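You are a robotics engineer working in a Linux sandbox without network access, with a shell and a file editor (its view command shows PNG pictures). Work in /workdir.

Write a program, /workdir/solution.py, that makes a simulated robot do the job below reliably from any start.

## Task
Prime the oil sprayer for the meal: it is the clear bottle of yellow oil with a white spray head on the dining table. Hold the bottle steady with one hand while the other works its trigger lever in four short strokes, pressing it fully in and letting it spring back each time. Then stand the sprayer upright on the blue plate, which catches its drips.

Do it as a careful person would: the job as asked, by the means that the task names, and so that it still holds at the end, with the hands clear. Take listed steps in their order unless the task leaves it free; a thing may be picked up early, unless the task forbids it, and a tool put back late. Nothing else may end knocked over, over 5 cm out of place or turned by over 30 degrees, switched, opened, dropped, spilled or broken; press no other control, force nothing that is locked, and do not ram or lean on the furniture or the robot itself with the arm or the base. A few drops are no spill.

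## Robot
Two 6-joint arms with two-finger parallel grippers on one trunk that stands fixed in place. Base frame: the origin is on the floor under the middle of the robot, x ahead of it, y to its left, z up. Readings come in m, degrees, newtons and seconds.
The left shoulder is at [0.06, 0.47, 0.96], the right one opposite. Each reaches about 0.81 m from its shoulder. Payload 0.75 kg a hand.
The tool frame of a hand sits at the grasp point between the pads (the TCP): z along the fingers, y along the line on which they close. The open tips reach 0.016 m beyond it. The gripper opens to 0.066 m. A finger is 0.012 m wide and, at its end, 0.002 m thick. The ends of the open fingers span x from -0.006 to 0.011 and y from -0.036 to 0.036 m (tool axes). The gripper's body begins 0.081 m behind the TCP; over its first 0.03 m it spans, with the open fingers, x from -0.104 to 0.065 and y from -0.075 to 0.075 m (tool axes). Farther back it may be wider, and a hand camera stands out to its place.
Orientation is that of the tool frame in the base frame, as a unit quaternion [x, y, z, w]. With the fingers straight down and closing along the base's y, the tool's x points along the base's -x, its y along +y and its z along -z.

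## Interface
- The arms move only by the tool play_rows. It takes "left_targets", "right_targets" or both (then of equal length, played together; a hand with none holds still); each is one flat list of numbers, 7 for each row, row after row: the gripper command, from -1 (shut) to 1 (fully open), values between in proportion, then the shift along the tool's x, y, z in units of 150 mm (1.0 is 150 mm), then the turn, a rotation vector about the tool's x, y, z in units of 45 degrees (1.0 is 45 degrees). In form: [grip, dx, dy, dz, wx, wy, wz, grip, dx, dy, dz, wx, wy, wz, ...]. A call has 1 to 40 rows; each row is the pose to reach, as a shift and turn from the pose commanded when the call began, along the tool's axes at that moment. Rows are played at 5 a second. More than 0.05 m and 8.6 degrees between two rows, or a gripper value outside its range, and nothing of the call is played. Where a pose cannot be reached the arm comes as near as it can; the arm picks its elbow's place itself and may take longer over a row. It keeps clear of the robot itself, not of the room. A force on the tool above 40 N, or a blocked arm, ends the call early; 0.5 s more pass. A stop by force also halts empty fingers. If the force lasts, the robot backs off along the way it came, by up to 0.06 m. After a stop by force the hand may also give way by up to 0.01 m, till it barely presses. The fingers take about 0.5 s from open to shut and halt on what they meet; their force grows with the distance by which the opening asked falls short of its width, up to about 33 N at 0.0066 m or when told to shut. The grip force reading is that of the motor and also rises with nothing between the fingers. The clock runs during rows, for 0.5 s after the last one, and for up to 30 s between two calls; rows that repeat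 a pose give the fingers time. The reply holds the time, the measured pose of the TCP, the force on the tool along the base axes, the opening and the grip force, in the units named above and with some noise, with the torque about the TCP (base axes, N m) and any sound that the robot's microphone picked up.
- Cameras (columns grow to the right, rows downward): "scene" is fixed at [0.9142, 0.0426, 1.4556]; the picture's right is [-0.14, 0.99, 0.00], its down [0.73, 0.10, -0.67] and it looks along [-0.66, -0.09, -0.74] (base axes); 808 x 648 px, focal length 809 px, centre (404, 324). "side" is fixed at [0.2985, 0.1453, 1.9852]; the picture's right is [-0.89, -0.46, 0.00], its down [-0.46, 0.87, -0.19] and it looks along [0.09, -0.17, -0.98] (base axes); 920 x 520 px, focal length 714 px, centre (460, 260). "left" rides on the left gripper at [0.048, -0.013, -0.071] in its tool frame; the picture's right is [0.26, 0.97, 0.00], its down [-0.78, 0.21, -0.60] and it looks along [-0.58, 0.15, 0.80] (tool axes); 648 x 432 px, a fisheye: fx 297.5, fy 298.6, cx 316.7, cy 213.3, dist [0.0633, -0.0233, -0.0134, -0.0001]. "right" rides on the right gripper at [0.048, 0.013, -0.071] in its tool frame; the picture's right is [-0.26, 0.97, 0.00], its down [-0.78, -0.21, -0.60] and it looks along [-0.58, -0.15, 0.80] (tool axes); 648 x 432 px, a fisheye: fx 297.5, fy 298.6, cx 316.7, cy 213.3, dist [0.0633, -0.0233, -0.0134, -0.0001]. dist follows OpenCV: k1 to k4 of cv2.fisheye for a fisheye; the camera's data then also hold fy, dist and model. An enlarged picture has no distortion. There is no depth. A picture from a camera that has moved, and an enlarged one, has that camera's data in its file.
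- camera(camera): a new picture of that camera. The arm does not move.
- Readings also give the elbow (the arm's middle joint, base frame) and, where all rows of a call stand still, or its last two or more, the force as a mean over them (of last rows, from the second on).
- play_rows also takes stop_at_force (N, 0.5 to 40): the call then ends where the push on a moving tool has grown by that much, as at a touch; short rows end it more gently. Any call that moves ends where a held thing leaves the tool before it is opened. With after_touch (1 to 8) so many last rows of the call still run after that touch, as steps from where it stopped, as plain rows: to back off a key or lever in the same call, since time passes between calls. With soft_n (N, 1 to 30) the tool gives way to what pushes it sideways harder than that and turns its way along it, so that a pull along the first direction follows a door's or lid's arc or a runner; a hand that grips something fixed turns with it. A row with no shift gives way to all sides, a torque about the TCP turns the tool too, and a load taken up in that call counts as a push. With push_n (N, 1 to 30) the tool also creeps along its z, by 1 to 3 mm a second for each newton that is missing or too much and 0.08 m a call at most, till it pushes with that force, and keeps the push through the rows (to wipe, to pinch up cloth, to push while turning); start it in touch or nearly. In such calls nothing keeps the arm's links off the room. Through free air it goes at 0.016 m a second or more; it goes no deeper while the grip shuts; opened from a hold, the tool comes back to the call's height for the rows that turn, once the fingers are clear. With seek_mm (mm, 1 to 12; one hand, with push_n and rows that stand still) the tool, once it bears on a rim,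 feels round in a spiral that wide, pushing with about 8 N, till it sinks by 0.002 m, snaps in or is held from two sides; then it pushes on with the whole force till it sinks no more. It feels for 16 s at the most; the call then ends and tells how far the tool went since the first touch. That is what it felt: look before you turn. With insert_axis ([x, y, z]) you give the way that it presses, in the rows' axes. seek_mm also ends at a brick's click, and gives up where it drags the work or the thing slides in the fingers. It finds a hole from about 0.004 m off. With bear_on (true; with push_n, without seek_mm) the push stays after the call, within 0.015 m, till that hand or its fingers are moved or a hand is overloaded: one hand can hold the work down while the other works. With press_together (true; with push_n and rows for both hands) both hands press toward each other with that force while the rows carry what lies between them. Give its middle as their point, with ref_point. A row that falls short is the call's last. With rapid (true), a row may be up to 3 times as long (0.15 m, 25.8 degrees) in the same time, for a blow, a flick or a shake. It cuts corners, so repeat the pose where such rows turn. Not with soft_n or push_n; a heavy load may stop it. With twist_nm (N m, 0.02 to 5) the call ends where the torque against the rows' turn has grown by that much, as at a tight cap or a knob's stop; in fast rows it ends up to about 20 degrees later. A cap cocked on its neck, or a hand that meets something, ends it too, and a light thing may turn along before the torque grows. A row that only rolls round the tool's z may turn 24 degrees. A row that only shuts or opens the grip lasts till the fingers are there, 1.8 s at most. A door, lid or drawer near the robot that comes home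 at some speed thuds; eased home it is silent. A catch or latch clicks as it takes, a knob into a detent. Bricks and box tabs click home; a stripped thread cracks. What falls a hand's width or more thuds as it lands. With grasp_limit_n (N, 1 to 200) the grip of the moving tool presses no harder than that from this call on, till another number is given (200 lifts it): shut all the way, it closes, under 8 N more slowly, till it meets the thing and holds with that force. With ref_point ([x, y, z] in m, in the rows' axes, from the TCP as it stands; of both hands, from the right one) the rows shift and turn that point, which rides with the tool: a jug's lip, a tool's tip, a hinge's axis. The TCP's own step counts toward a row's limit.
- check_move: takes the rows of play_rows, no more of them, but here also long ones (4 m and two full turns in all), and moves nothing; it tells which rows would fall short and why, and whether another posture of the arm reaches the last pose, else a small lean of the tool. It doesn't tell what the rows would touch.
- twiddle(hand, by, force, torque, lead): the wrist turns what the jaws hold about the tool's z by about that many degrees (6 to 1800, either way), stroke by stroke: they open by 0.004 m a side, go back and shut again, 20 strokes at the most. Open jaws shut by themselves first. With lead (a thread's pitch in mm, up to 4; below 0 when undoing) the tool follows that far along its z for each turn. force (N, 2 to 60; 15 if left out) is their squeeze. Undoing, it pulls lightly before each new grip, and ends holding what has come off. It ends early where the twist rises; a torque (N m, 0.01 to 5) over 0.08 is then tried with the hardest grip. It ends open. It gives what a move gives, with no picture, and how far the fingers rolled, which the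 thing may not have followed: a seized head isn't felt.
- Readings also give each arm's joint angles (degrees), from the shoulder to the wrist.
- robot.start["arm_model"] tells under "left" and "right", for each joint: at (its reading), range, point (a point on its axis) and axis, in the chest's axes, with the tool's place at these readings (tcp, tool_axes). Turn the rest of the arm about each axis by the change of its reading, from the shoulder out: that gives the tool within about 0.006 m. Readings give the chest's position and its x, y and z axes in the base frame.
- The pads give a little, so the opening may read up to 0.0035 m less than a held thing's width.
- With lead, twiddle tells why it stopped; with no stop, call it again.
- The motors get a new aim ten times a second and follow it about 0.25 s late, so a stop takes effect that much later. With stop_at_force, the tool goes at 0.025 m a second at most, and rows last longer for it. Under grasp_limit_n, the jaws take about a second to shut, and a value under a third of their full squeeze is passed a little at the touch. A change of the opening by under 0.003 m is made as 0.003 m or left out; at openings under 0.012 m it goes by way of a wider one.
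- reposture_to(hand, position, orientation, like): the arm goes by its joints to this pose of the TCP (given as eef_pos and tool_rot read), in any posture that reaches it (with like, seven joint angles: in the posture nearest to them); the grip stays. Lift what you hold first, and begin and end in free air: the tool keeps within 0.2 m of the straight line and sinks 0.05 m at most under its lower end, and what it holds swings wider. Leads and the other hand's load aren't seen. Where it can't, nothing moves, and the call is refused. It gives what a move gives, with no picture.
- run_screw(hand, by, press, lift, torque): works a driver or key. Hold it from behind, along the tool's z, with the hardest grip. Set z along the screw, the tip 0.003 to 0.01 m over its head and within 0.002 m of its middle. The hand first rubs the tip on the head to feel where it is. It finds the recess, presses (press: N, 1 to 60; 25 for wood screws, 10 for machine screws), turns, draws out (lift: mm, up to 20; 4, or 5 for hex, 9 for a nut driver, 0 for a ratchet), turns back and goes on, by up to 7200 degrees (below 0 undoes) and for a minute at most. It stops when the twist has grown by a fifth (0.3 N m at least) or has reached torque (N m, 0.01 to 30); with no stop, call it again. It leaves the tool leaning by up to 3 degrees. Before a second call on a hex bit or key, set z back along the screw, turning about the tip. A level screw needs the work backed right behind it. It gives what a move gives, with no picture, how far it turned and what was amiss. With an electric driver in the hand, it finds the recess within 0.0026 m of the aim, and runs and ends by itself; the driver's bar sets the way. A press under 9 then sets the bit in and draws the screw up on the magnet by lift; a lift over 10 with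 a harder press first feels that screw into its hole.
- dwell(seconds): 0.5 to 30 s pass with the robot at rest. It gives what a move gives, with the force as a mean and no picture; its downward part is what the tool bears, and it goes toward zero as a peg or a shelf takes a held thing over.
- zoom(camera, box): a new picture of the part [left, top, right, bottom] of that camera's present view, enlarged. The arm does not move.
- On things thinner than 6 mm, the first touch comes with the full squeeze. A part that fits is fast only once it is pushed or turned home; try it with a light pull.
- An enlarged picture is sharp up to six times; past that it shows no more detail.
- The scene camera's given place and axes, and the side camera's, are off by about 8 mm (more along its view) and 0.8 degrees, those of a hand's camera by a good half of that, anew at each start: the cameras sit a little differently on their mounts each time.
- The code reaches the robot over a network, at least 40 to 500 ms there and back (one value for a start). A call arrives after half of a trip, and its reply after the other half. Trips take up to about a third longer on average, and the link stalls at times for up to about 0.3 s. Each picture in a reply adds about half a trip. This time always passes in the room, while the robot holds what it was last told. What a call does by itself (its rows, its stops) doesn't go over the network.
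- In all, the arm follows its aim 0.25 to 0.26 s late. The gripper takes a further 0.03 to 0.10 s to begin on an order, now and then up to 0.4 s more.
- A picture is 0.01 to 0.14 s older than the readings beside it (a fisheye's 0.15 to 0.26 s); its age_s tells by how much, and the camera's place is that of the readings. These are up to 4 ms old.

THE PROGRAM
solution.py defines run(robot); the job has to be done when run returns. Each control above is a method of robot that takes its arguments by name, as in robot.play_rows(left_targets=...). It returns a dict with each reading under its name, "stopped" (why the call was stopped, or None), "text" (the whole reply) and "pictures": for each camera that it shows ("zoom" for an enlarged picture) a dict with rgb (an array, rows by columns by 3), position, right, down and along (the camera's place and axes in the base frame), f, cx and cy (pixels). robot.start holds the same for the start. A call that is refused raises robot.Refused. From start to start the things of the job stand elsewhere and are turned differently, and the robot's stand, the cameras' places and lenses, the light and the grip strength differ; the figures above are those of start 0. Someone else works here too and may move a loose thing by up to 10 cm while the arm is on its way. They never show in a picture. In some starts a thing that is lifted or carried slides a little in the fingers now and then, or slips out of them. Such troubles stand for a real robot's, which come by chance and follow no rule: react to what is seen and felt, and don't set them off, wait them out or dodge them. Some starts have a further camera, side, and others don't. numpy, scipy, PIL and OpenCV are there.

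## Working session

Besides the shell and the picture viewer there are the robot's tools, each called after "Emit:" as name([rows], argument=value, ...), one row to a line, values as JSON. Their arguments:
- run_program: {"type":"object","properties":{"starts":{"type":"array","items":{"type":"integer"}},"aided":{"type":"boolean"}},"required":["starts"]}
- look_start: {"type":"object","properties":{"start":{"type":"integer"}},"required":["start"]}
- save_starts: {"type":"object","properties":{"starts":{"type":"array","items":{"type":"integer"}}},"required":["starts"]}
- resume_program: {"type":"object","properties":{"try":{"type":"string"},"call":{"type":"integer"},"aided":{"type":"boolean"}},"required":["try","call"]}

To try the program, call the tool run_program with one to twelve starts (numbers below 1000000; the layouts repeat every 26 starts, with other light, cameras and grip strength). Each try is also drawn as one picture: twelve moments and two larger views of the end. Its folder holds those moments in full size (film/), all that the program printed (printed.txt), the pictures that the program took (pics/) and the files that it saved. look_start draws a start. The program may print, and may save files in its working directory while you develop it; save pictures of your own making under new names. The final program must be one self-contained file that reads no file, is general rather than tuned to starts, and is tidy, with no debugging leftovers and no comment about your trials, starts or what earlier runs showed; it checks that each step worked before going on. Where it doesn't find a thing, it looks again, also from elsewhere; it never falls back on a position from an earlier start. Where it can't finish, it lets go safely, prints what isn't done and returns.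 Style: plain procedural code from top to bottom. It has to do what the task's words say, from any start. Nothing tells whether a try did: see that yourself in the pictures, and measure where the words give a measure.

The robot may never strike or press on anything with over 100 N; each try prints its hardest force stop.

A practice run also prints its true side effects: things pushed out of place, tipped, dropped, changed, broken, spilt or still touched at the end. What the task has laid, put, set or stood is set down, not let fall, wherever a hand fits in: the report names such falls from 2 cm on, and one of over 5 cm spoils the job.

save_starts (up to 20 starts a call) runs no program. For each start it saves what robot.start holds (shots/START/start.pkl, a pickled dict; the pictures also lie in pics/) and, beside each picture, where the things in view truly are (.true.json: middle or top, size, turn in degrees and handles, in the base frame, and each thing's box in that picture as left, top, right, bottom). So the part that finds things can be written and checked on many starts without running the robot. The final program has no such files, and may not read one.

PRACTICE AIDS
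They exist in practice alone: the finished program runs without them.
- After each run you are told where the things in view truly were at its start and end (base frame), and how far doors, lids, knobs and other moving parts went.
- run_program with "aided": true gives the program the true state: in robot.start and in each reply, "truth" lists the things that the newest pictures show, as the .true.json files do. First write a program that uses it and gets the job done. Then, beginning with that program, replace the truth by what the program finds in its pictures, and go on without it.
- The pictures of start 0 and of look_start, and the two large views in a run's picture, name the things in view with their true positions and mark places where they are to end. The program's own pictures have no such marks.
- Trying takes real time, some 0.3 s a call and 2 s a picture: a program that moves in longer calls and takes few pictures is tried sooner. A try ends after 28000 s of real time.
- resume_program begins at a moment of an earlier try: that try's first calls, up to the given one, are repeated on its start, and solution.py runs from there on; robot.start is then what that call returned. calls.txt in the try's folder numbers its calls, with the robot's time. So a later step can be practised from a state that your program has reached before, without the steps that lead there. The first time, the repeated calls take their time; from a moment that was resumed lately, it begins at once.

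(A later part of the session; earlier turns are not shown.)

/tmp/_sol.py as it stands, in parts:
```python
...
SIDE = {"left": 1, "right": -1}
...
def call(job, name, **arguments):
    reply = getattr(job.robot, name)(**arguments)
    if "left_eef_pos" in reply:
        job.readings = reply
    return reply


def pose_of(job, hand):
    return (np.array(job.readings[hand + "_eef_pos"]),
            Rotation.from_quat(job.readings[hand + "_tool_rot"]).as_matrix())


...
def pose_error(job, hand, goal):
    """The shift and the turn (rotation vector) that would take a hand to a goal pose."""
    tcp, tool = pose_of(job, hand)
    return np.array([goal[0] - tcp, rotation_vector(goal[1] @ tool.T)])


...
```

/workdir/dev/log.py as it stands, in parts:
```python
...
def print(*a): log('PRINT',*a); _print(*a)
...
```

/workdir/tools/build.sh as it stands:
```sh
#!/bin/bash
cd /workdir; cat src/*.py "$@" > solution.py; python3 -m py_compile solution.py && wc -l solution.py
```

View /workdir/runs/011_start0/film.png

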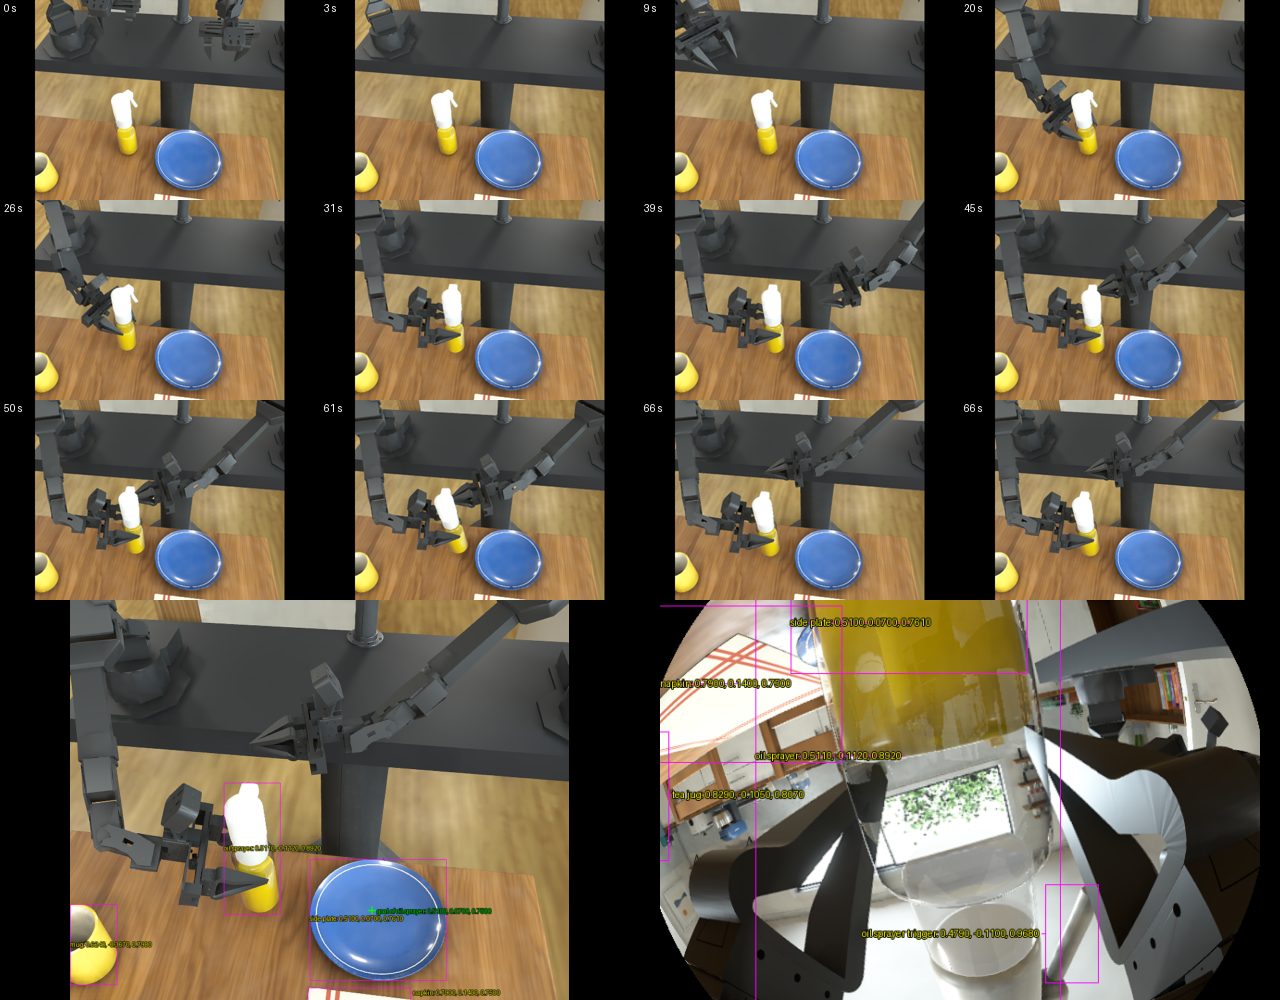

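```bash
cd /workdir; ls runs/011_start0/film; cat runs/006_start0/printed.txt runs/007_start0/printed.txt | cut -c1-260 | head -60
```

```text
00_0s.png
01_3s.png
02_9s.png
03_20s.png
04_26s.png
05_31s.png
06_39s.png
07_45s.png
08_50s.png
09_61s.png
10_66s.png
11_66s.png
start t 47.4 spr [0.472, -0.017, 0.904] yaw -16.0 tilt 0 trig -0.0 | L [0.4147, -0.0002, 0.9622] [-12.3, 9.9, 2.2] 0.0 | R [0.4906, -0.0287, 0.9122] [-3.3, -1.7, 1.0] 0.0581 32.5
      gf 23.0 [-0.11, 0.03, -0.08] [33.5, 38.5, 0.0, 92.7, -65.6, -45.7, 45.2] [39.4, 30.3, 0.0, 99.7, -65.1, -49.8, 44.5]
g -0.6 t 49.4 spr [0.475, -0.019, 0.903] yaw -17.0 tilt 1 trig -0.0 | L [0.4121, -0.0017, 0.9615] [-2.5, 1.2, 1.3] 0.0128 | R [0.4932, -0.0309, 0.9115] [-1.7, -4.1, -0.6] 0.0581 33.5
      gf 0.1 [-0.16, 0.01, -0.06] [33.2, 38.6, 0.0, 92.7, -65.6, -45.7, 45.4] [39.6, 30.3, 0.0, 99.7, -65.6, -49.8, 44.5]
g -0.2 t 50.6 spr [0.477, -0.021, 0.903] yaw -17.0 tilt 1 trig -0.0 | L [0.409, -0.0035, 0.9619] [-3.7, 0.8, 0.7] 0.0262 | R [0.496, -0.0332, 0.9116] [-0.6, -3.3, -1.0] 0.0581 33.0
      gf 0.1 [-0.04, 0.15, -0.01] [32.9, 38.6, 0.0, 92.7, -65.3, -45.6, 45.8] [39.9, 30.3, 0.0, 99.7, -65.6, -50.1, 44.5]
g 0.2 t 52.3 spr [0.48, -0.023, 0.903] yaw -18.0 tilt 1 trig -0.0 | L [0.4051, -0.0059, 0.9621] [1.5, -0.5, 1.5] 0.0389 | R [0.498, -0.0351, 0.9115] [0.5, -5.0, 0.0] 0.0581 32.7
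      gf 0.0 [0.07, 0.16, 0.09] [32.7, 38.6, 0.0, 92.7, -65.3, -45.6, 45.8] [40.2, 30.3, 0.0, 99.7, -65.9, -50.4, 44.6]
g 0.6 t 53.5 spr [0.481, -0.024, 0.903] yaw -18.0 tilt 2 trig 2.2 | L [0.4023, -0.0078, 0.9615] [-1.0, -2.1, -1.3] 0.052 | R [0.4995, -0.0364, 0.9117] [1.0, -5.2, -0.6] 0.0581 33.1
      gf 0.0 [0.31, 0.2, 0.17] [32.5, 38.6, 0.0, 92.7, -65.1, -45.6, 46.1] [40.6, 30.3, 0.0, 99.7, -66.0, -50.2, 44.7]
g 1.0 t 54.8 spr [0.483, -0.026, 0.903] yaw -18.0 tilt 2 trig 3.2 | L [0.3994, -0.0093, 0.9618] [-3.6, 0.1, 2.8] 0.0649 | R [0.5015, -0.0383, 0.9118] [0.9, -3.9, -1.4] 0.0581 32.8
      gf 0.0 [0.33, 0.37, 0.13] [32.3, 38.7, 0.0, 92.7, -64.9, -45.5, 46.5] [40.8, 30.3, 0.0, 99.7, -66.1, -50.5, 44.8]
shut t 56.6 spr [0.473, -0.017, 0.902] yaw -16.0 tilt 1 trig -0.0 | L [0.4068, -0.005, 0.9625] [-3.4, 2.4, -0.3] 0.0 | R [0.4914, -0.0288, 0.9108] [-1.9, -1.6, -1.4] 0.0581 32.8
      gf 26.1 [-0.18, 0.04, -0.34] [33.5, 38.7, 0.0, 92.7, -65.5, -45.6, 45.4] [40.1, 30.3, 0.0, 99.7, -65.6, -50.3, 44.5]
preload t 57.6 spr [0.464, -0.013, 0.897] yaw -16.0 tilt 1 trig -0.0 | L [0.4068, -0.005, 0.9624] [-3.3, 2.6, -0.5] 0.0 | R [0.4827, -0.0251, 0.9053] [10.1, 4.7, -6.8] 0.0581 32.8
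      gf 25.5 [0.12, -0.01, 0.36] [34.4, 38.7, 0.0, 93.9, -64.0, -45.5, 44.2] [40.1, 30.3, 0.0, 99.7, -65.6, -50.3, 44.6]
g -0.6 t 58.8 spr [0.467, -0.016, 0.896] yaw -17.0 tilt 2 trig -0.0 | L [0.4035, -0.007, 0.962] [-0.4, -1.8, -0.9] 0.0126 | R [0.486, -0.028, 0.9045] [10.6, 3.1, -5.5] 0.0581 33.2
      gf 0.2 [0.03, 0.09, 0.11] [34.1, 38.7, 0.0, 94.0, -63.7, -45.2, 44.4] [40.5, 30.3, 0.0, 99.7, -65.7, -50.2, 44.7]
g -0.2 t 60.0 spr [0.47, -0.018, 0.896] yaw -18.0 tilt 2 trig 1.4 | L [0.4011, -0.0086, 0.9619] [-2.5, -1.2, -1.3] 0.0255 | R [0.4882, -0.0298, 0.9045] [9.6, 3.3, -7.0] 0.0581 32.7
      gf 0.1 [0.2, 0.19, 0.16] [33.9, 38.7, 0.0, 94.0, -63.5, -45.0, 44.6] [40.7, 30.3, 0.0, 99.7, -65.9, -50.2, 44.7]
g 0.2 t 61.2 spr [0.472, -0.019, 0.897] yaw -18.0 tilt 3 trig 2.1 | L [0.3983, -0.01, 0.9625] [-5.5, -0.7, 2.0] 0.0384 | R [0.4906, -0.0317, 0.9049] [10.7, 1.9, -6.6] 0.0581 32.6
      gf 0.0 [0.18, 0.28, 0.08] [33.7, 38.6, 0.0, 94.0, -63.3, -45.0, 45.1] [40.9, 30.3, 0.0, 99.7, -66.0, -50.6, 44.5]
g 0.6 t 62.4 spr [0.474, -0.02, 0.897] yaw -19.0 tilt 3 trig 4.5 | L [0.3965, -0.0109, 0.9622] [-6.8, -0.5, 0.1] 0.0512 | R [0.4921, -0.0329, 0.9048] [10.5, 2.6, -6.3] 0.0581 33.2
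      gf 0.0 [0.32, 0.42, 0.05] [33.5, 38.6, 0.0, 94.0, -63.1, -44.9, 45.4] [41.1, 30.3, 0.0, 99.7, -66.2, -50.6, 44.8]
g 1.0 t 63.6 spr [0.476, -0.022, 0.897] yaw -19.0 tilt 4 trig 6.5 | L [0.3941, -0.0123, 0.9617] [-6.9, -0.3, 0.4] 0.0644 | R [0.4942, -0.0345, 0.9049] [11.8, 1.1, -6.9] 0.0581 33.2
      gf 0.0 [0.28, 0.48, 0.0] [33.3, 38.6, 0.0, 94.1, -62.9, -44.8, 45.6] [41.4, 30.3, 0.0, 99.7, -66.4, -50.6, 44.9]
shut t 65.4 spr [0.464, -0.013, 0.896] yaw -17.0 tilt 2 trig -0.0 | L [0.4069, -0.005, 0.962] [-1.9, 0.2, -0.1] 0.0 | R [0.4825, -0.0253, 0.9039] [6.2, 4.1, -5.9] 0.0581 32.8
      gf 26.5 [-0.17, 0.05, -0.18] [34.5, 38.6, 0.0, 94.1, -63.8, -45.0, 44.0] [40.1, 30.3, 0.0, 99.7, -65.6, -50.0, 44.5]
preload t 66.4 spr [0.46, -0.016, 0.892] yaw -18.0 tilt 2 trig -0.0 | L [0.405, -0.0061, 0.9616] [-2.8, 0.0, -0.1] 0.0 | R [0.4788, -0.0278, 0.9001] [19.3, 6.8, -11.3] 0.0581 32.8
      gf 25.3 [0.31, -0.01, 0.33] [34.9, 38.2, 0.0, 96.0, -61.1, -45.0, 42.0] [40.3, 30.3, 0.0, 99.7, -65.7, -50.0, 44.6]
ik [ 35.4   7.9   0.  101.  -84.4 -23.8  77.1]
 repost right err mm [ 0.3  0.8 -3.1] [-0.4 -0.1 -0.1] [35.6, 8.2, 0.0, 101.0, -84.2, -23.3, 76.5] t 3.1
repost       t 3.1 err [ 0.3  0.8 -3.1] dq [ 0.19  0.25  0.11  0.36  0.41 -0.68] tau [ 0.65 -2.62 -1.99  0.15 -0.18 -0.16] F [-1.4  0.9  4.5]
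dwell        t 5.8 err [ 0.3  0.6 -4.2] dq [ 0.16  0.29  0.18  0.26  0.4  -0.56] tau [ 0.75 -2.2  -1.38  0.06 -0.27 -0.14] F [-2.1  0.3  3.6]
dwell        t 11.4 err [ 0.2  0.3 -5.7] dq [ 0.08  0.37  0.35  0.64  0.18 -0.93] tau [ 0.31 -2.19 -1.08  0.04 -0.22 -0.12] F [-2.4 -1.2  3.3]
[  0   0 -40] t 12.6 err [ 0.7 -0.1 -2.2] dq [ 0.03  0.18 -0.02 -0.12  0.29  0.02] tau [ 0.94 -2.73 -2.5   0.41 -0.54  0.04] F [-0.3  2.7  5.2]
dwell        t 15.2 err [ 0.4 -0.5 -3.1] dq [ 0.01  0.17  0.18  0.24  0.2  -0.39] tau [ 0.58 -2.13 -1.6   0.31 -0.34  0.07] F [-1.1  1.1  3.9]
[0 0 0]      t 16.4 err [ 0.4 -0.5 -3.5] dq [ 0.05  0.16  0.14 -0.1   0.41 -0.04] tau [ 0.21 -2.14 -1.73  0.37 -0.22  0.09] F [-0.4  0.9  4. ]
[0 0 5]      t 17.6 err [ -0.5  -0.5 -10.1] dq [ 0.03  0.58  0.64  0.54  0.06 -0.78] tau [ 0.43 -0.26  1.93 -0.24 -0.49  0.1 ] F [-6.2 -5.4 -1.1]
[0 0 5]      t 18.9 err [ -0.2  -0.3 -15.1] dq [ 0.06  0.97  0.76  0.46  0.19 -0.68] tau [-0.46  0.33  2.47 -0.32 -0.14  0.06] F [-5.5 -6.9 -2.2]
[0 0 5]      t 20.1 err [  0.2  -0.4 -19.6] dq [ 0.03  1.31  0.93  0.53  0.16 -0.72] tau [-0.16  2.43  3.59 -0.49  0.07  0.08] F [-4.3 -5.  -5.6]
[ 0  0 25]   t 21.3 err [  2.    1.4 -29.1] dq [ 0.02  2.24  0.98  0.55  0.05 -0.8 ] tau [-0.95  4.84  3.45 -0.52  0.53  0.03] F [ 2.4 -0.7 -8.4]
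dwell        t 23.9 err [  2.2   1.4 -27.4] dq [-0.06  2.19  0.81  0.28 -0.16 -0.58] tau [-0.61  4.31  2.68 -0.37  0.44  0.06] F [ 3.   0.8 -7.1]
[40  0  0]   t 26.3 err [-1.1  0.9 -8.7] dq [ 0.24  0.37  0.57 -0.15 -0.35 -0.03] tau [ 1.61 -0.9   3.07 -0.47 -1.08  0.08] F [-13.5  -7.3  -1.9]
[0 0 0]      t 28.3 err [-0.7  0.6 -8.7] dq [ 0.19  0.39  0.39 -0.97 -0.34  0.7 ] tau [ 1.48 -1.48  2.25 -0.38 -1.13  0.  ] F [-12.1  -6.8  -0.7]
[0 0 0]      t 30.3 err [-0.2  0.7 -7.8] dq [ 0.19  0.41  0.3  -0.71 -0.38  0.5 ] tau [ 1.01 -2.33  0.62 -0.25 -0.74 -0.11] F [-8.6 -4.8  1.8]
[-40   0   0] t 32.8 err [  5.4   1.6 -24.2] dq [-0.27  2.44  0.07  0.07 -0.27 -0.38] tau [-2.2   2.57 -2.28  0.31  1.25 -0.09] F [14.8  7.8 -1.2]
[40  0  0]   t 33.8 err [-2.7 -2.5 -9.5] dq [-0.   -0.18  1.5   0.47 -0.21 -0.88] tau [ 1.77 -0.72  3.22 -0.51 -1.13  0.08] F [-13.6  -7.   -2.2]
[ 0 40  0]   t 35.4 err [-1.  -2.6 -9.5] dq [-0.22  0.08  1.09  0.13  0.28 -0.42] tau [ 0.68 -1.11  2.68 -0.32 -1.27  0.1 ] F [-11.3  -9.9  -1.3]
[  0 -40   0] t 37.0 err [  4.7   3.3 -26.1] dq [ 0.11  2.5  -0.   -0.1  -0.26 -0.24] tau [-1.17  2.69 -2.07  0.24  1.63 -0.13] F [13.7  9.9 -1.3]
[0 2 0]      t 38.2 err [  4.5   1.2 -26.3] dq [-0.1   2.27  0.41  0.29 -0.12 -0.63] tau [-1.63  2.97 -1.53  0.17  1.39 -0.1 ] F [13.5  7.8 -2. ]
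[0 2 0]      t 39.4 err [  3.3   0.4 -25.9] dq [-0.13  2.    0.7   0.25 -0.03 -0.69] tau [-0.96  2.72  0.97 -0.19  0.42 -0.  ] F [ 4.6  1.2 -3.7]
[0 2 0]      t 40.6 err [  2.2  -0.2 -25.6] dq [-0.17  1.79  0.93  0.16  0.13 -0.53] tau [-0.6   2.82  2.13 -0.31  0.08  0.07] F [ 0.8 -1.2 -4.8]
[0 2 0]      t 41.9 err [  1.4   0.  -23.6] dq [-0.13  1.58  0.94  0.21  0.19 -0.49] tau [-0.5   1.85  1.95 -0.36 -0.13 -0.  ] F [-0.9 -2.6 -3.5]
dither       t 43.9 err [  1.9   1.9 -18.8] dq [ 0.09  1.53  0.36  0.02 -0.11 -0.31] tau [-0.16  1.64  0.19 -0.06  0.34 -0.02] F [ 3.5  2.7 -1.8]
dither       t 45.9 err [  1.4   2.6 -19.5] dq [ 0.24  1.54  0.45  0.19 -0.34 -0.53] tau [0.19 1.68 0.17 0.02 0.47 0.05] F [ 3.   3.8 -1.9]
dither       t 47.9 err [  0.9   1.9 -21.5] dq [ 0.19  1.52  0.64 -0.3  -0.27  0.02] tau [-0.21  1.52  0.55 -0.2   0.29 -0.09] F [ 2.1  1.4 -2. ]
```

```bash
cd /workdir; cat > solution.py <<'EOF'
import numpy as np, cv2
def run(robot):
    print(robot.start.get('text','')[:100])
    def proj(p,X):
        d=np.array(X)-p['position']; return np.array([p['cx']+p['f']*(d@p['right'])/(d@p['along']),p['cy']+p['f']*(d@p['down'])/(d@p['along'])])
    ims=[]
    for c,h in (('scene',110),('side',70)):
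        p=robot.camera(camera=c)['pictures'][c]; u=proj(p,[0.48,-0.1,0.94])
        ims.append(robot.zoom(camera=c,box=[int(u[0]-h),int(u[1]-h*.75),int(u[0]+h),int(u[1]+h*.75)])['pictures']['zoom']['rgb'])
    ims.append(robot.zoom(camera='right',box=[330,250,570,430])['pictures']['zoom']['rgb'])
    ims.append(robot.camera(camera='left')['pictures']['left']['rgb'])
    ims=[cv2.resize(i,(800,600)) for i in ims]
    cv2.imwrite('z.png',np.vstack([np.hstack(ims[:2]),np.hstack(ims[2:])])[:,:,::-1])
EOF
```

```text
(no output)
```

Emit:
resume_program(try="011_start0", call=49, aided=true)

```text
start 0: the program ran to its end; ended at 58 s after 6 calls; force stops 0; side effects: oil sprayer is still touched; oil sprayer trigger is still touched; picture: runs/012_start0/film.png
truly, at the start (base frame, m): oil sprayer middle [0.487, -0.123, 0.87], turned -35.0 degrees; oil sprayer trigger middle [0.456, -0.101, 0.943], turned to -0.0 degrees (shut 0.0, open 20.0); side plate middle [0.51, 0.07, 0.761], turned 90.0 degrees
truly, at the end (base frame, m): oil sprayer middle [0.5, -0.104, 0.891], turned 3.0 degrees; oil sprayer trigger middle [0.468, -0.114, 0.966], turned to 1.5 degrees (shut 0.0, open 20.0); side plate middle [0.51, 0.07, 0.761], turned 90.0 degrees; mug middle [0.624, -0.367, 0.798], turned -110.0 degrees; tea jug middle [0.829, -0.105, 0.807], turned -70.0 degrees; napkin middle [0.79, 0.14, 0.75], its own corners [[0.95, -0.02, 0.75], [0.95, 0.3, 0.75], [0.63, 0.3, 0.75], [0.63, -0.02, 0.75]], 100% lying open
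truly, parts that move: oil sprayer trigger turns from 0 (shut) to 20 (open) degrees: -0 at the start, -0 to 17.3 on the way, 1.5 at the end
t: 56.8
left_eef_pos: [0.459, -0.1016, 0.9503]
left_tool_rot: [0.418, 0.614, -0.378, 0.553]
left_for
```

View /workdir/runs/012_start0/z.png

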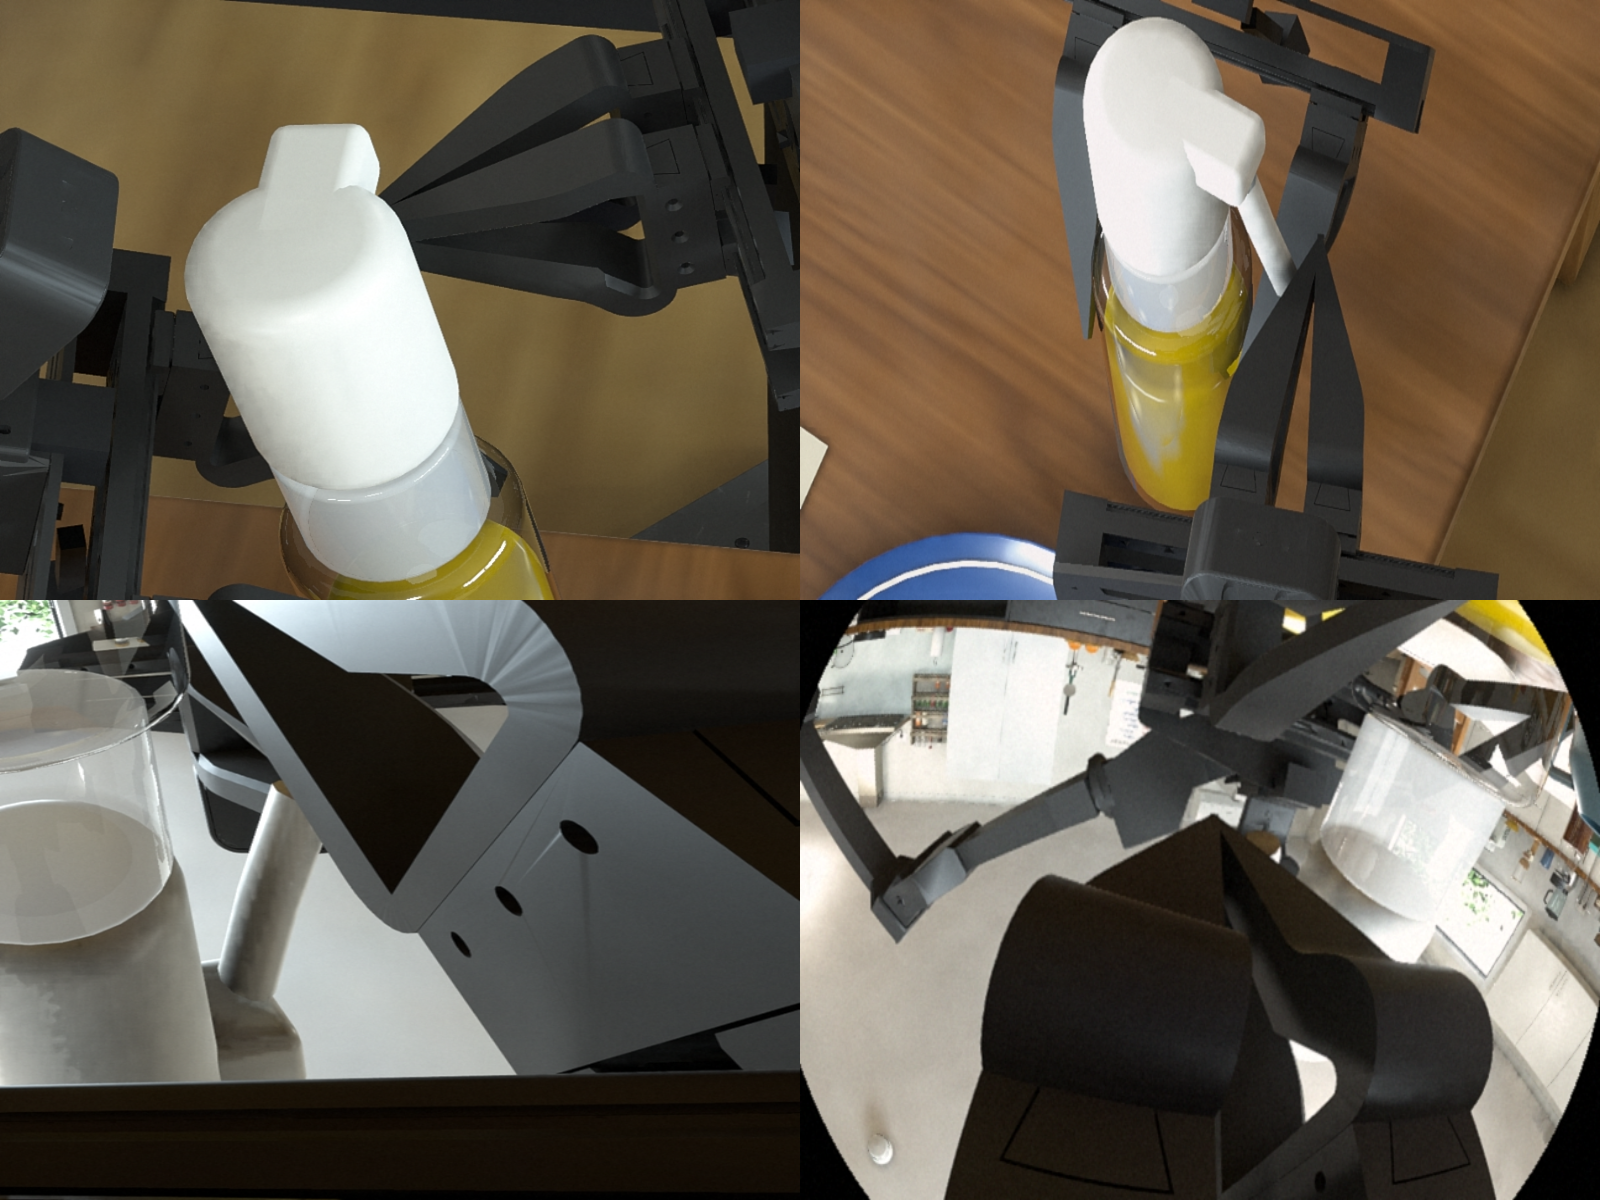

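```bash
cd /workdir; cat runs/012_start0/calls.txt | tail -8
```

```text
48 55.9 s camera
49 56.8 s play_rows
50 56.9 s camera
51 57.6 s zoom
52 57.8 s camera
53 58.0 s zoom
54 58.2 s zoom
55 58.4 s camera
```

```bash
cd /workdir; cat > solution.py <<'EOF'
import numpy as np, cv2
def run(robot):
    def show(tag,r):
        T={t['name']:t for t in r.get('truth',[])}; o=T.get('oil sprayer',{})
        print(tag,r['t'],'trig',T.get('oil sprayer trigger',{}).get('now'),o.get('centre'),o.get('tilt'),'L',r['left_eef_pos'],r['left_force'],r['left_opening'],r['left_gripper_force'],'R',r['right_eef_pos'],r['right_force'],r['right_wrist_torque'],r['stopped'])
    show('s',robot.start)
    for g in (-0.7,-0.4,-0.1,0.2,0.5,0.8,1):
        show(g,robot.play_rows(left_targets=[g,0,0,0,0,0,0]*2))
    def proj(p,X):
        d=np.array(X)-p['position']; return np.array([p['cx']+p['f']*(d@p['right'])/(d@p['along']),p['cy']+p['f']*(d@p['down'])/(d@p['along'])])
    ims=[]
    for c,h in (('side',70),):
        p=robot.camera(camera=c)['pictures'][c]; u=proj(p,[0.48,-0.1,0.94])
        ims.append(robot.zoom(camera=c,box=[int(u[0]-h),int(u[1]-h*.75),int(u[0]+h),int(u[1]+h*.75)])['pictures']['zoom']['rgb'])
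    ims.append(robot.zoom(camera='right',box=[330,250,570,430])['pictures']['zoom']['rgb'])
    ims=[cv2.resize(i,(800,600)) for i in ims]
    cv2.imwrite('z.png',np.hstack(ims[:2])[:,:,::-1])
    show('d',robot.dwell(seconds=3))
    for g in (-1,1,-1): show(g,robot.play_rows(left_targets=[g,0,0,0,0,0,0]*4))
EOF
```

```text
(no output)
```

Emit:
resume_program(try="011_start0", call=41, aided=true)

```text
start 0: the program ran to its end; ended at 71 s after 14 calls; force stops 0; side effects: oil sprayer is still touched; oil sprayer trigger is still touched; picture: runs/013_start0/film.png
truly, at the start (base frame, m): oil sprayer middle [0.487, -0.123, 0.87], turned -35.0 degrees; oil sprayer trigger middle [0.456, -0.101, 0.943], turned to -0.0 degrees (shut 0.0, open 20.0); side plate middle [0.51, 0.07, 0.761], turned 90.0 degrees
truly, at the end (base frame, m): oil sprayer middle [0.499, -0.1, 0.893], turned 2.0 degrees; oil sprayer trigger middle [0.474, -0.102, 0.966], turned to 15.4 degrees (shut 0.0, open 20.0); side plate middle [0.51, 0.07, 0.761], turned 90.0 degrees; mug middle [0.624, -0.367, 0.798], turned -110.0 degrees; tea jug middle [0.829, -0.105, 0.807], turned -70.0 degrees; napkin middle [0.79, 0.14, 0.75], its own corners [[0.95, -0.02, 0.75], [0.95, 0.3, 0.75], [0.63, 0.3, 0.75], [0.63, -0.02, 0.75]], 100% lying open
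truly, parts that move: oil sprayer trigger turns from 0 (shut) to 20 (open) degrees: -0 at the start, -0 to 20 on the way, 15.4 at the end
s 52.5 trig 15.3 [0.498, -0.099, 0.896] 2 L [0.4577, -0.0983, 0.9513] [-28.7, 12.1, 8.3] 0.0 25.1 R [0.5123, -0.1007, 0.8986] [1.5, -1.2, -2.1] [-0.26, 0.54, -0.42] None
-0.7 53.6 trig 17.9 [0.499, -0.099, 0.896] 3 L [0.4576, -0.099, 0.9512] [-25.8, 9.1, 8.7] 0.0075 0.2 R [0.5126, -0.1009, 0.8986] [9.4, 2.5, -2.8] [-0.3, 0.67, -0.18] None
-0.4 55.0 trig 18.2 [0.5, -0.1, 0.895] 3 L [0.4548, -0.1014, 0.9513] [-25.5, 8.5, 7.7] 0.017 0.0 R [0.5134, -0.102, 0.8985] [6.3, 0.0, -1.1] [-0.18, 0.75, -0.15] None
-0.1 56.3 trig 18.7 [0.501, -0.101, 0.895] 4 L [0.4516, -0.1037, 0.9514] [-27.2, 7.1, 7.6] 0.0274 0.0 R [0.5143, -0.1028, 0.8985] [7.0, 0.3, -3.1] [-0.13, 0.89, -0.15] None
0.2 57.3 trig 19.3 [0.502, -0.102, 0.896] 4 L [0.4489, -0.1059, 0.9514] [-24.9, 5.0, 8.5] 0.0367 0.1 R [0.5152, -0.1037, 0.8986] [7.8, -0.9, -3.9] [-0.2, 0.87, -0.13] None
0.5 58.5 trig 19.2 [0.503, -0.103, 0.895] 4 L [0.4449, -0.1085, 0.951] [-28.3, 4.1, 5.6] 0.0473 0.1 R [0.5162, -0.1048, 0.8981] [8.9, -1.1, -4.1] [-0.12, 0.9, -0.12] None
0.8 59.7 trig 20.0 [0.504, -0.104, 0.896] 4 L [0.4424, -0.1107, 0.951] [-23.0, -3.4, 6.2] 0.0564 0.0 R [0.5173, -0.1053, 0.8985] [9.4, -1.3, -2.9] [-0.21, 0.94, -0.03] None
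1 61.0 trig 19.6 [0.504, -0.104, 0.895] 4 L [0.4395, -0.1123, 0.9509] [-27.7, -1.3, 7.3] 0.0634 0.0 R [0.5176, -0.1064, 0.8979] [9.2, -1.3, -4.4] [-0.15, 0.93, -0.21] None
d 65.2 trig 19.6 [0.504, -0.104, 0.895] 4 L [0.4395, -0.1125, 0.9506] [-27.0, -2.0, 7.5] 0.0634 0.1 R [0.5176, -0.1064, 0.8976] [11.3, -1.6, -4.6] [-0.19, 0.92, -0.13] None
-1 67.0 trig 14.8 [0.499, -0.1, 0.894] 3 L [0.4598, -0.099, 0.9498] [-19.2, 0.4, 7.0] 0.0 25.4 R [0.5126, -0.1017, 0.8966] [10.0, 1.4, -3.9] [-0.4, 0.48, -0.18] None
1 68.8 trig 19.4 [0.504, -0.105, 0.894] 5 L [0.4392, -0.1125, 0.9495] [-23.1, -3.4, 6.1] 0.0632 0.0 R [0.5175, -0.1062, 0.8968] [12.9, -0.3, -3.4] [-0.26, 0.85, -0.19] None
-1 70.6 trig 15.4 [0.499, -0.1, 0.893] 4 L [0.4603, -0.099, 0.9489] [-16.5, -1.2, 4.0] 0.0 25.4 R [0.5122, -0.1013, 0.8963] [10.7, 2.4, -4.2] [-0.35, 0.54, -0.11] None
```

View /workdir/runs/013_start0/z.png

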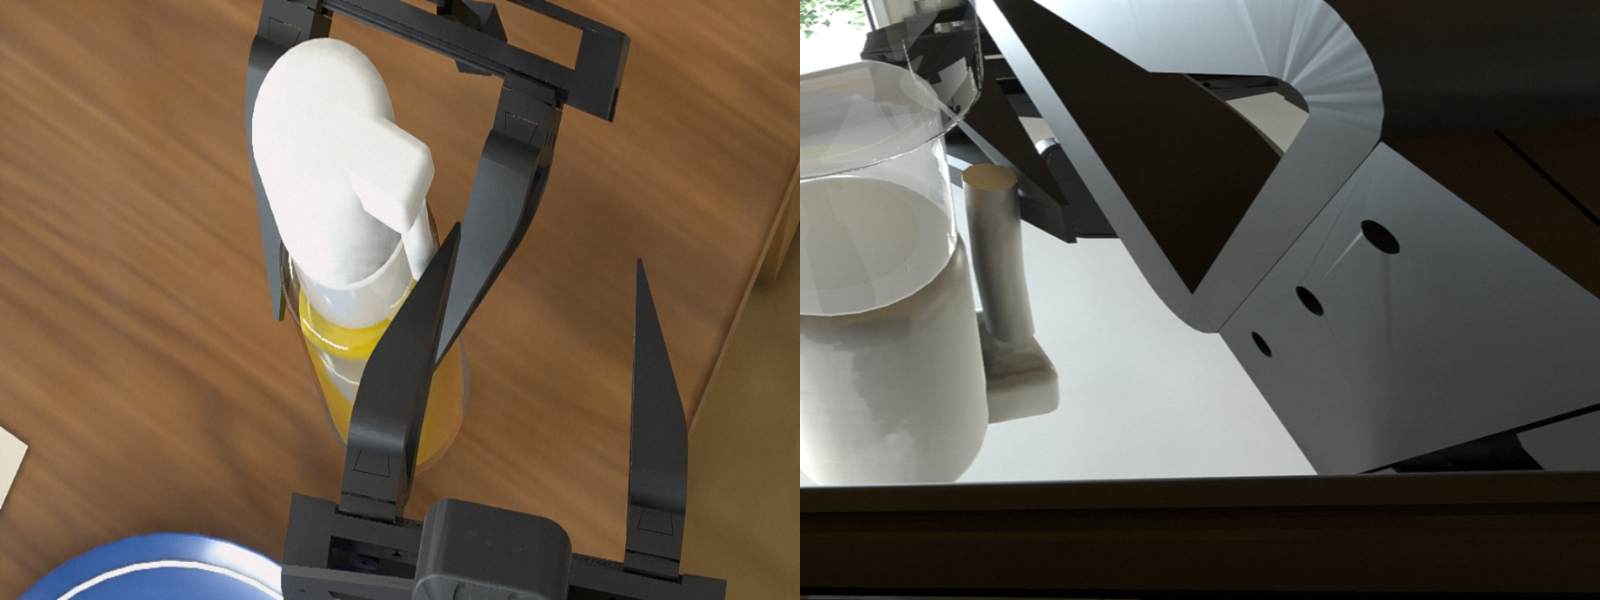

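```bash
cd /workdir; cat > dev/x1.py <<'EOF'

def run(robot):
    np.set_printoptions(suppress=True,linewidth=200,precision=1)
    job=SimpleNamespace(robot=robot,readings=robot.start,grip={'left':-1,'right':-1})
    O={h:pose_of(job,h) for h in SIDE}; out=open('log.txt','w')
    cur=np.zeros(3); R=O['left'][1]
    def go(c,g=-1,n=1):
        nonlocal cur
        d=(np.array(c)-cur)@R/0.15; cur=np.array(c,float)
        r=call(job,'play_rows',left_targets=[x for k in range(1,n+1) for x in [g,*(d*k/n),0,0,0]])
        T={t['name']:t for t in r.get('truth',[])}; o=T.get('oil sprayer',{})
        print(cur*1e3,g,'trig',T.get('oil sprayer trigger',{}).get('now'),o.get('centre'),o.get('tilt'),'L',-pose_error(job,'left',O['left'])[0]*1e3,r['left_force'],'R',-pose_error(job,'right',O['right'])[0]*1e3,-np.degrees(pose_error(job,'right',O['right'])[1]),r['stopped'] or '',file=out)
        return r
    for dz in (0.0,-0.008,0.008):
        print('dz',dz,file=out)
        go([0,0,dz]); 
        for s in range(30,120,7):
            r=go([s/1e3,(s-25)*0.0004,dz],n=2)
            if np.linalg.norm(r['left_force'])>34: break
        go([0,0,dz],n=6)
EOF
tools/build.sh dev/x1.py
```

```text
1021 solution.py
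```

Emit:
resume_program(try="011_start0", call=31, aided=true)

```text
start 0: the program ran to its end; ended at 88 s after 39 calls; force stops 0; side effects: oil sprayer is still touched; picture: runs/014_start0/film.png
truly, at the start (base frame, m): oil sprayer middle [0.487, -0.123, 0.87], turned -35.0 degrees; oil sprayer trigger middle [0.456, -0.101, 0.943], turned to -0.0 degrees (shut 0.0, open 20.0); side plate middle [0.51, 0.07, 0.761], turned 90.0 degrees
truly, at the end (base frame, m): oil sprayer middle [0.496, -0.095, 0.893], turned 1.0 degrees; oil sprayer trigger middle [0.458, -0.081, 0.964], turned to -0.0 degrees (shut 0.0, open 20.0); side plate middle [0.51, 0.07, 0.761], turned 90.0 degrees; mug middle [0.624, -0.367, 0.798], turned -110.0 degrees; tea jug middle [0.829, -0.105, 0.807], turned -70.0 degrees; napkin middle [0.79, 0.14, 0.75], its own corners [[0.95, -0.02, 0.75], [0.95, 0.3, 0.75], [0.63, 0.3, 0.75], [0.63, -0.02, 0.75]], 100% lying open
truly, parts that move: oil sprayer trigger turns from 0 (shut) to 20 (open) degrees: -0 at the start, -0 to 13.9 on the way, -0 at the end
```

```bash
cd /workdir; cat runs/014_start0/log.txt
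```

```text
dz 0.0
[0. 0. 0.] -1 trig -0.0 [0.495, -0.096, 0.897] 2 L [-0.  -0.2  0.3] [-6.8, 13.4, 2.3] R [-0.  -0.  -0.1] [-0. -0. -0.] 
[30.  2.  0.] -1 trig -0.0 [0.496, -0.097, 0.897] 2 L [25.1 -0.4  6.7] [-14.2, 16.7, 4.2] R [ 0.9 -0.9 -0. ] [-0.1  0.1 -0.2] 
[37.   4.8  0. ] -1 trig -0.0 [0.496, -0.098, 0.897] 2 L [25.9 -1.3  6.9] [-14.8, 14.0, 4.5] R [ 1.4 -1.7 -0.2] [-0.1  0.4 -0.2] 
[44.   7.6  0. ] -1 trig -0.0 [0.498, -0.099, 0.897] 2 L [27.8 -2.   7. ] [-18.3, 13.8, 5.1] R [ 2.8 -3.  -0.1] [-0.1  0.7 -0.6] 
[51.  10.4  0. ] -1 trig 1.8 [0.499, -0.1, 0.897] 2 L [31.  -2.   6.6] [-20.1, 12.5, 5.6] R [ 4.1 -3.8 -0.2] [-0.2  0.9 -0.9] 
[58.  13.2  0. ] -1 trig 3.7 [0.5, -0.1, 0.897] 3 L [33.9 -2.2  6.4] [-21.8, 11.7, 5.5] R [ 5.1 -3.8 -0. ] [-0.1  1.2 -1.2] 
[65. 16.  0.] -1 trig 6.0 [0.502, -0.101, 0.897] 3 L [38.1 -2.   5.9] [-24.0, 10.5, 4.3] R [ 6.6 -4.8  0.1] [-0.1  1.5 -1.6] 
[72.  18.8  0. ] -1 trig 7.9 [0.503, -0.102, 0.897] 3 L [41.4 -2.4  5.2] [-26.0, 11.7, 5.3] R [ 7.9 -5.5 -0. ] [-0.4  1.7 -1.8] 
[79.  21.6  0. ] -1 trig 9.5 [0.504, -0.102, 0.897] 3 L [44.2 -2.9  4.9] [-27.8, 11.2, 4.1] R [ 9.  -6.1 -0. ] [-0.4  1.9 -2.1] 
[86.  24.4  0. ] -1 trig 11.6 [0.505, -0.102, 0.897] 4 L [47.3 -2.6  4.7] [-28.7, 10.3, 5.4] R [10.  -6.6  0.1] [-0.3  2.  -2.4] 
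[93.  27.2  0. ] -1 trig 12.6 [0.506, -0.103, 0.897] 4 L [49.7 -3.3  4.6] [-30.1, 11.1, 5.8] R [11.2 -7.7  0.5] [-0.3  2.1 -2.5] 
[100.  30.   0.] -1 trig 13.4 [0.508, -0.105, 0.897] 4 L [52.  -5.   4.5] [-33.3, 10.3, 5.7] R [12.5 -9.2  0.5] [-0.3  2.1 -2.8] 
[0. 0. 0.] -1 trig -0.0 [0.496, -0.097, 0.894] 6 L [  1.   -1.1 -18.4] [12.9, -16.4, -8.0] R [ 1.  -1.6 -3.2] [-0.7  0.3  0. ] 
dz -0.008
[ 0.  0. -8.] -1 trig -0.0 [0.496, -0.097, 0.894] 6 L [  1.5  -1.1 -15.8] [6.2, -7.0, -2.8] R [ 0.9 -1.5 -3.2] [-0.7  0.3  0.2] 
[30.  2. -8.] -1 trig -0.0 [0.496, -0.098, 0.894] 6 L [25.6 -0.  -1.9] [-14.8, 16.7, 4.8] R [ 1.6 -2.1 -3.2] [-0.6  0.4 -0.1] 
[37.   4.8 -8. ] -1 trig -0.0 [0.498, -0.099, 0.894] 5 L [27.2 -1.6 -2.1] [-16.9, 15.1, 5.9] R [ 2.9 -3.6 -3.1] [-0.6  0.5 -0.2] 
[44.   7.6 -8. ] -1 trig 0.6 [0.499, -0.1, 0.894] 5 L [28.8 -1.9 -1.8] [-17.4, 14.5, 6.2] R [ 3.7 -4.3 -2.8] [-0.7  0.7 -0.5] 
[51.  10.4 -8. ] -1 trig 2.5 [0.5, -0.101, 0.895] 5 L [32.2 -2.5 -1.7] [-20.1, 13.6, 7.0] R [ 5.1 -5.4 -2.6] [-0.7  1.  -0.7] 
[58.  13.2 -8. ] -1 trig 4.1 [0.501, -0.101, 0.895] 6 L [35.2 -2.4 -2. ] [-22.2, 12.6, 6.5] R [ 6.1 -5.7 -2.1] [-0.5  1.5 -1.1] 
[65. 16. -8.] -1 trig 5.9 [0.502, -0.101, 0.895] 6 L [38.3 -2.7 -1.8] [-23.8, 12.6, 5.6] R [ 7.4 -6.1 -1.7] [-0.5  1.7 -1.5] 
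[72.  18.8 -8. ] -1 trig 7.1 [0.503, -0.101, 0.896] 6 L [40.5 -2.1 -1.7] [-25.0, 10.3, 5.4] R [ 8.1 -6.1 -1.5] [-0.4  2.  -1.6] 
[79.  21.6 -8. ] -1 trig 9.6 [0.504, -0.102, 0.896] 6 L [44.2 -2.2 -2. ] [-27.0, 10.3, 5.3] R [ 9.1 -6.6 -1.3] [-0.3  2.2 -2. ] 
[86.  24.4 -8. ] -1 trig 11.7 [0.505, -0.102, 0.896] 6 L [47.6 -2.3 -2.4] [-29.4, 10.8, 6.9] R [10.3 -7.1 -0.9] [-0.3  2.4 -2.3] 
[93.  27.2 -8. ] -1 trig 12.8 [0.507, -0.103, 0.896] 6 L [50.  -3.4 -2.6] [-30.1, 9.7, 5.3] R [11.4 -8.4 -0.9] [-0.3  2.5 -2.4] 
[100.  30.  -8.] -1 trig 13.9 [0.509, -0.105, 0.896] 6 L [53.1 -5.3 -2.9] [-33.3, 11.3, 5.8] R [ 13.4 -10.7  -0.7] [-0.4  2.6 -2.8] 
[ 0.  0. -8.] -1 trig -0.0 [0.497, -0.096, 0.894] 8 L [  1.   -1.6 -26.8] [11.9, -15.8, -9.2] R [ 1.8 -1.1 -2.9] [-0.6  0.2  0.2] 
dz 0.008
[0. 0. 8.] -1 trig -0.0 [0.496, -0.096, 0.894] 8 L [ 0.8 -1.2 -9.6] [10.6, -14.2, -9.9] R [ 1.7 -1.1 -3. ] [-0.6  0.3  0.1] 
[30.  2.  8.] -1 trig -0.0 [0.496, -0.096, 0.894] 8 L [25.3  2.5 11.3] [-12.5, 14.7, 2.3] R [ 1.6 -1.1 -3.1] [-0.5  0.3  0.2] 
[37.   4.8  8. ] -1 trig -0.0 [0.497, -0.097, 0.894] 8 L [29.3  0.9 13.5] [-16.1, 16.4, 4.3] R [ 2.6 -2.4 -3.2] [-0.6  0.3 -0.1] 
[44.   7.6  8. ] -1 trig -0.0 [0.498, -0.098, 0.894] 8 L [30.7  0.1 13.7] [-18.3, 13.1, 6.5] R [ 3.4 -3.5 -3.2] [-0.6  0.7 -0.3] 
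[51.  10.4  8. ] -1 trig 0.5 [0.5, -0.1, 0.894] 8 L [33.1 -0.9 14.1] [-19.4, 13.7, 6.7] R [ 5.  -5.  -3.2] [-0.7  1.1 -0.7] 
[58.  13.2  8. ] -1 trig 1.8 [0.501, -0.1, 0.894] 8 L [35.7 -0.8 14.5] [-21.5, 12.7, 5.3] R [ 6.2 -5.5 -3.1] [-0.6  1.4 -1.1] 
[65. 16.  8.] -1 trig 3.6 [0.503, -0.101, 0.895] 8 L [39.2 -1.1 14.2] [-22.9, 12.1, 6.0] R [ 7.5 -6.1 -2.7] [-0.6  1.9 -1.6] 
[72.  18.8  8. ] -1 trig 5.1 [0.504, -0.101, 0.895] 8 L [42.1 -1.5 14.5] [-25.1, 13.3, 5.4] R [ 8.8 -6.8 -2.3] [-0.5  2.2 -1.8] 
[79.  21.6  8. ] -1 trig 6.7 [0.505, -0.102, 0.895] 8 L [44.6 -2.1 14. ] [-26.4, 11.8, 5.5] R [ 9.9 -7.4 -2.2] [-0.4  2.5 -2.1] 
[86.  24.4  8. ] -1 trig 8.7 [0.506, -0.102, 0.895] 8 L [47.3 -2.1 13.8] [-27.9, 11.7, 5.7] R [10.8 -7.9 -2. ] [-0.5  2.7 -2.4] 
[93.  27.2  8. ] -1 trig 10.2 [0.508, -0.104, 0.895] 8 L [50.3 -3.2 13.7] [-29.6, 10.8, 6.2] R [12.5 -9.3 -2. ] [-0.4  2.9 -2.7] 
[100.  30.   8.] -1 trig 11.1 [0.509, -0.105, 0.895] 8 L [52.8 -4.7 13.8] [-32.6, 10.6, 5.6] R [ 14.1 -11.1  -1.9] [-0.4  2.9 -3. ] 
[0. 0. 8.] -1 trig -0.0 [0.496, -0.095, 0.893] 12 L [  0.7  -1.1 -11.3] [13.5, -16.7, -8.8] R [ 1.4 -1.2 -5. ] [-0.8  0.1  0.3] 
```

```bash
cd /workdir; python3 - <<'EOF'
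import cv2,numpy as np
a=cv2.imread('runs/011_start0/film/09_61s.png'); b=cv2.imread('runs/013_start0/film/'+sorted(__import__('os').listdir('runs/013_start0/film'))[-1]); print(a.shape)
cv2.imwrite('/tmp/a.png',np.hstack([cv2.resize(i[130:530,80:600],None,fx=1.8,fy=1.8,interpolation=cv2.INTER_CUBIC) for i in (a,b)]))
EOF
ls runs/013_start0/pics
```

```text
(400, 640, 3)
059_side.json
059_side.png
060_zoom.json
060_zoom.png
061_zoom.json
061_zoom.png
```

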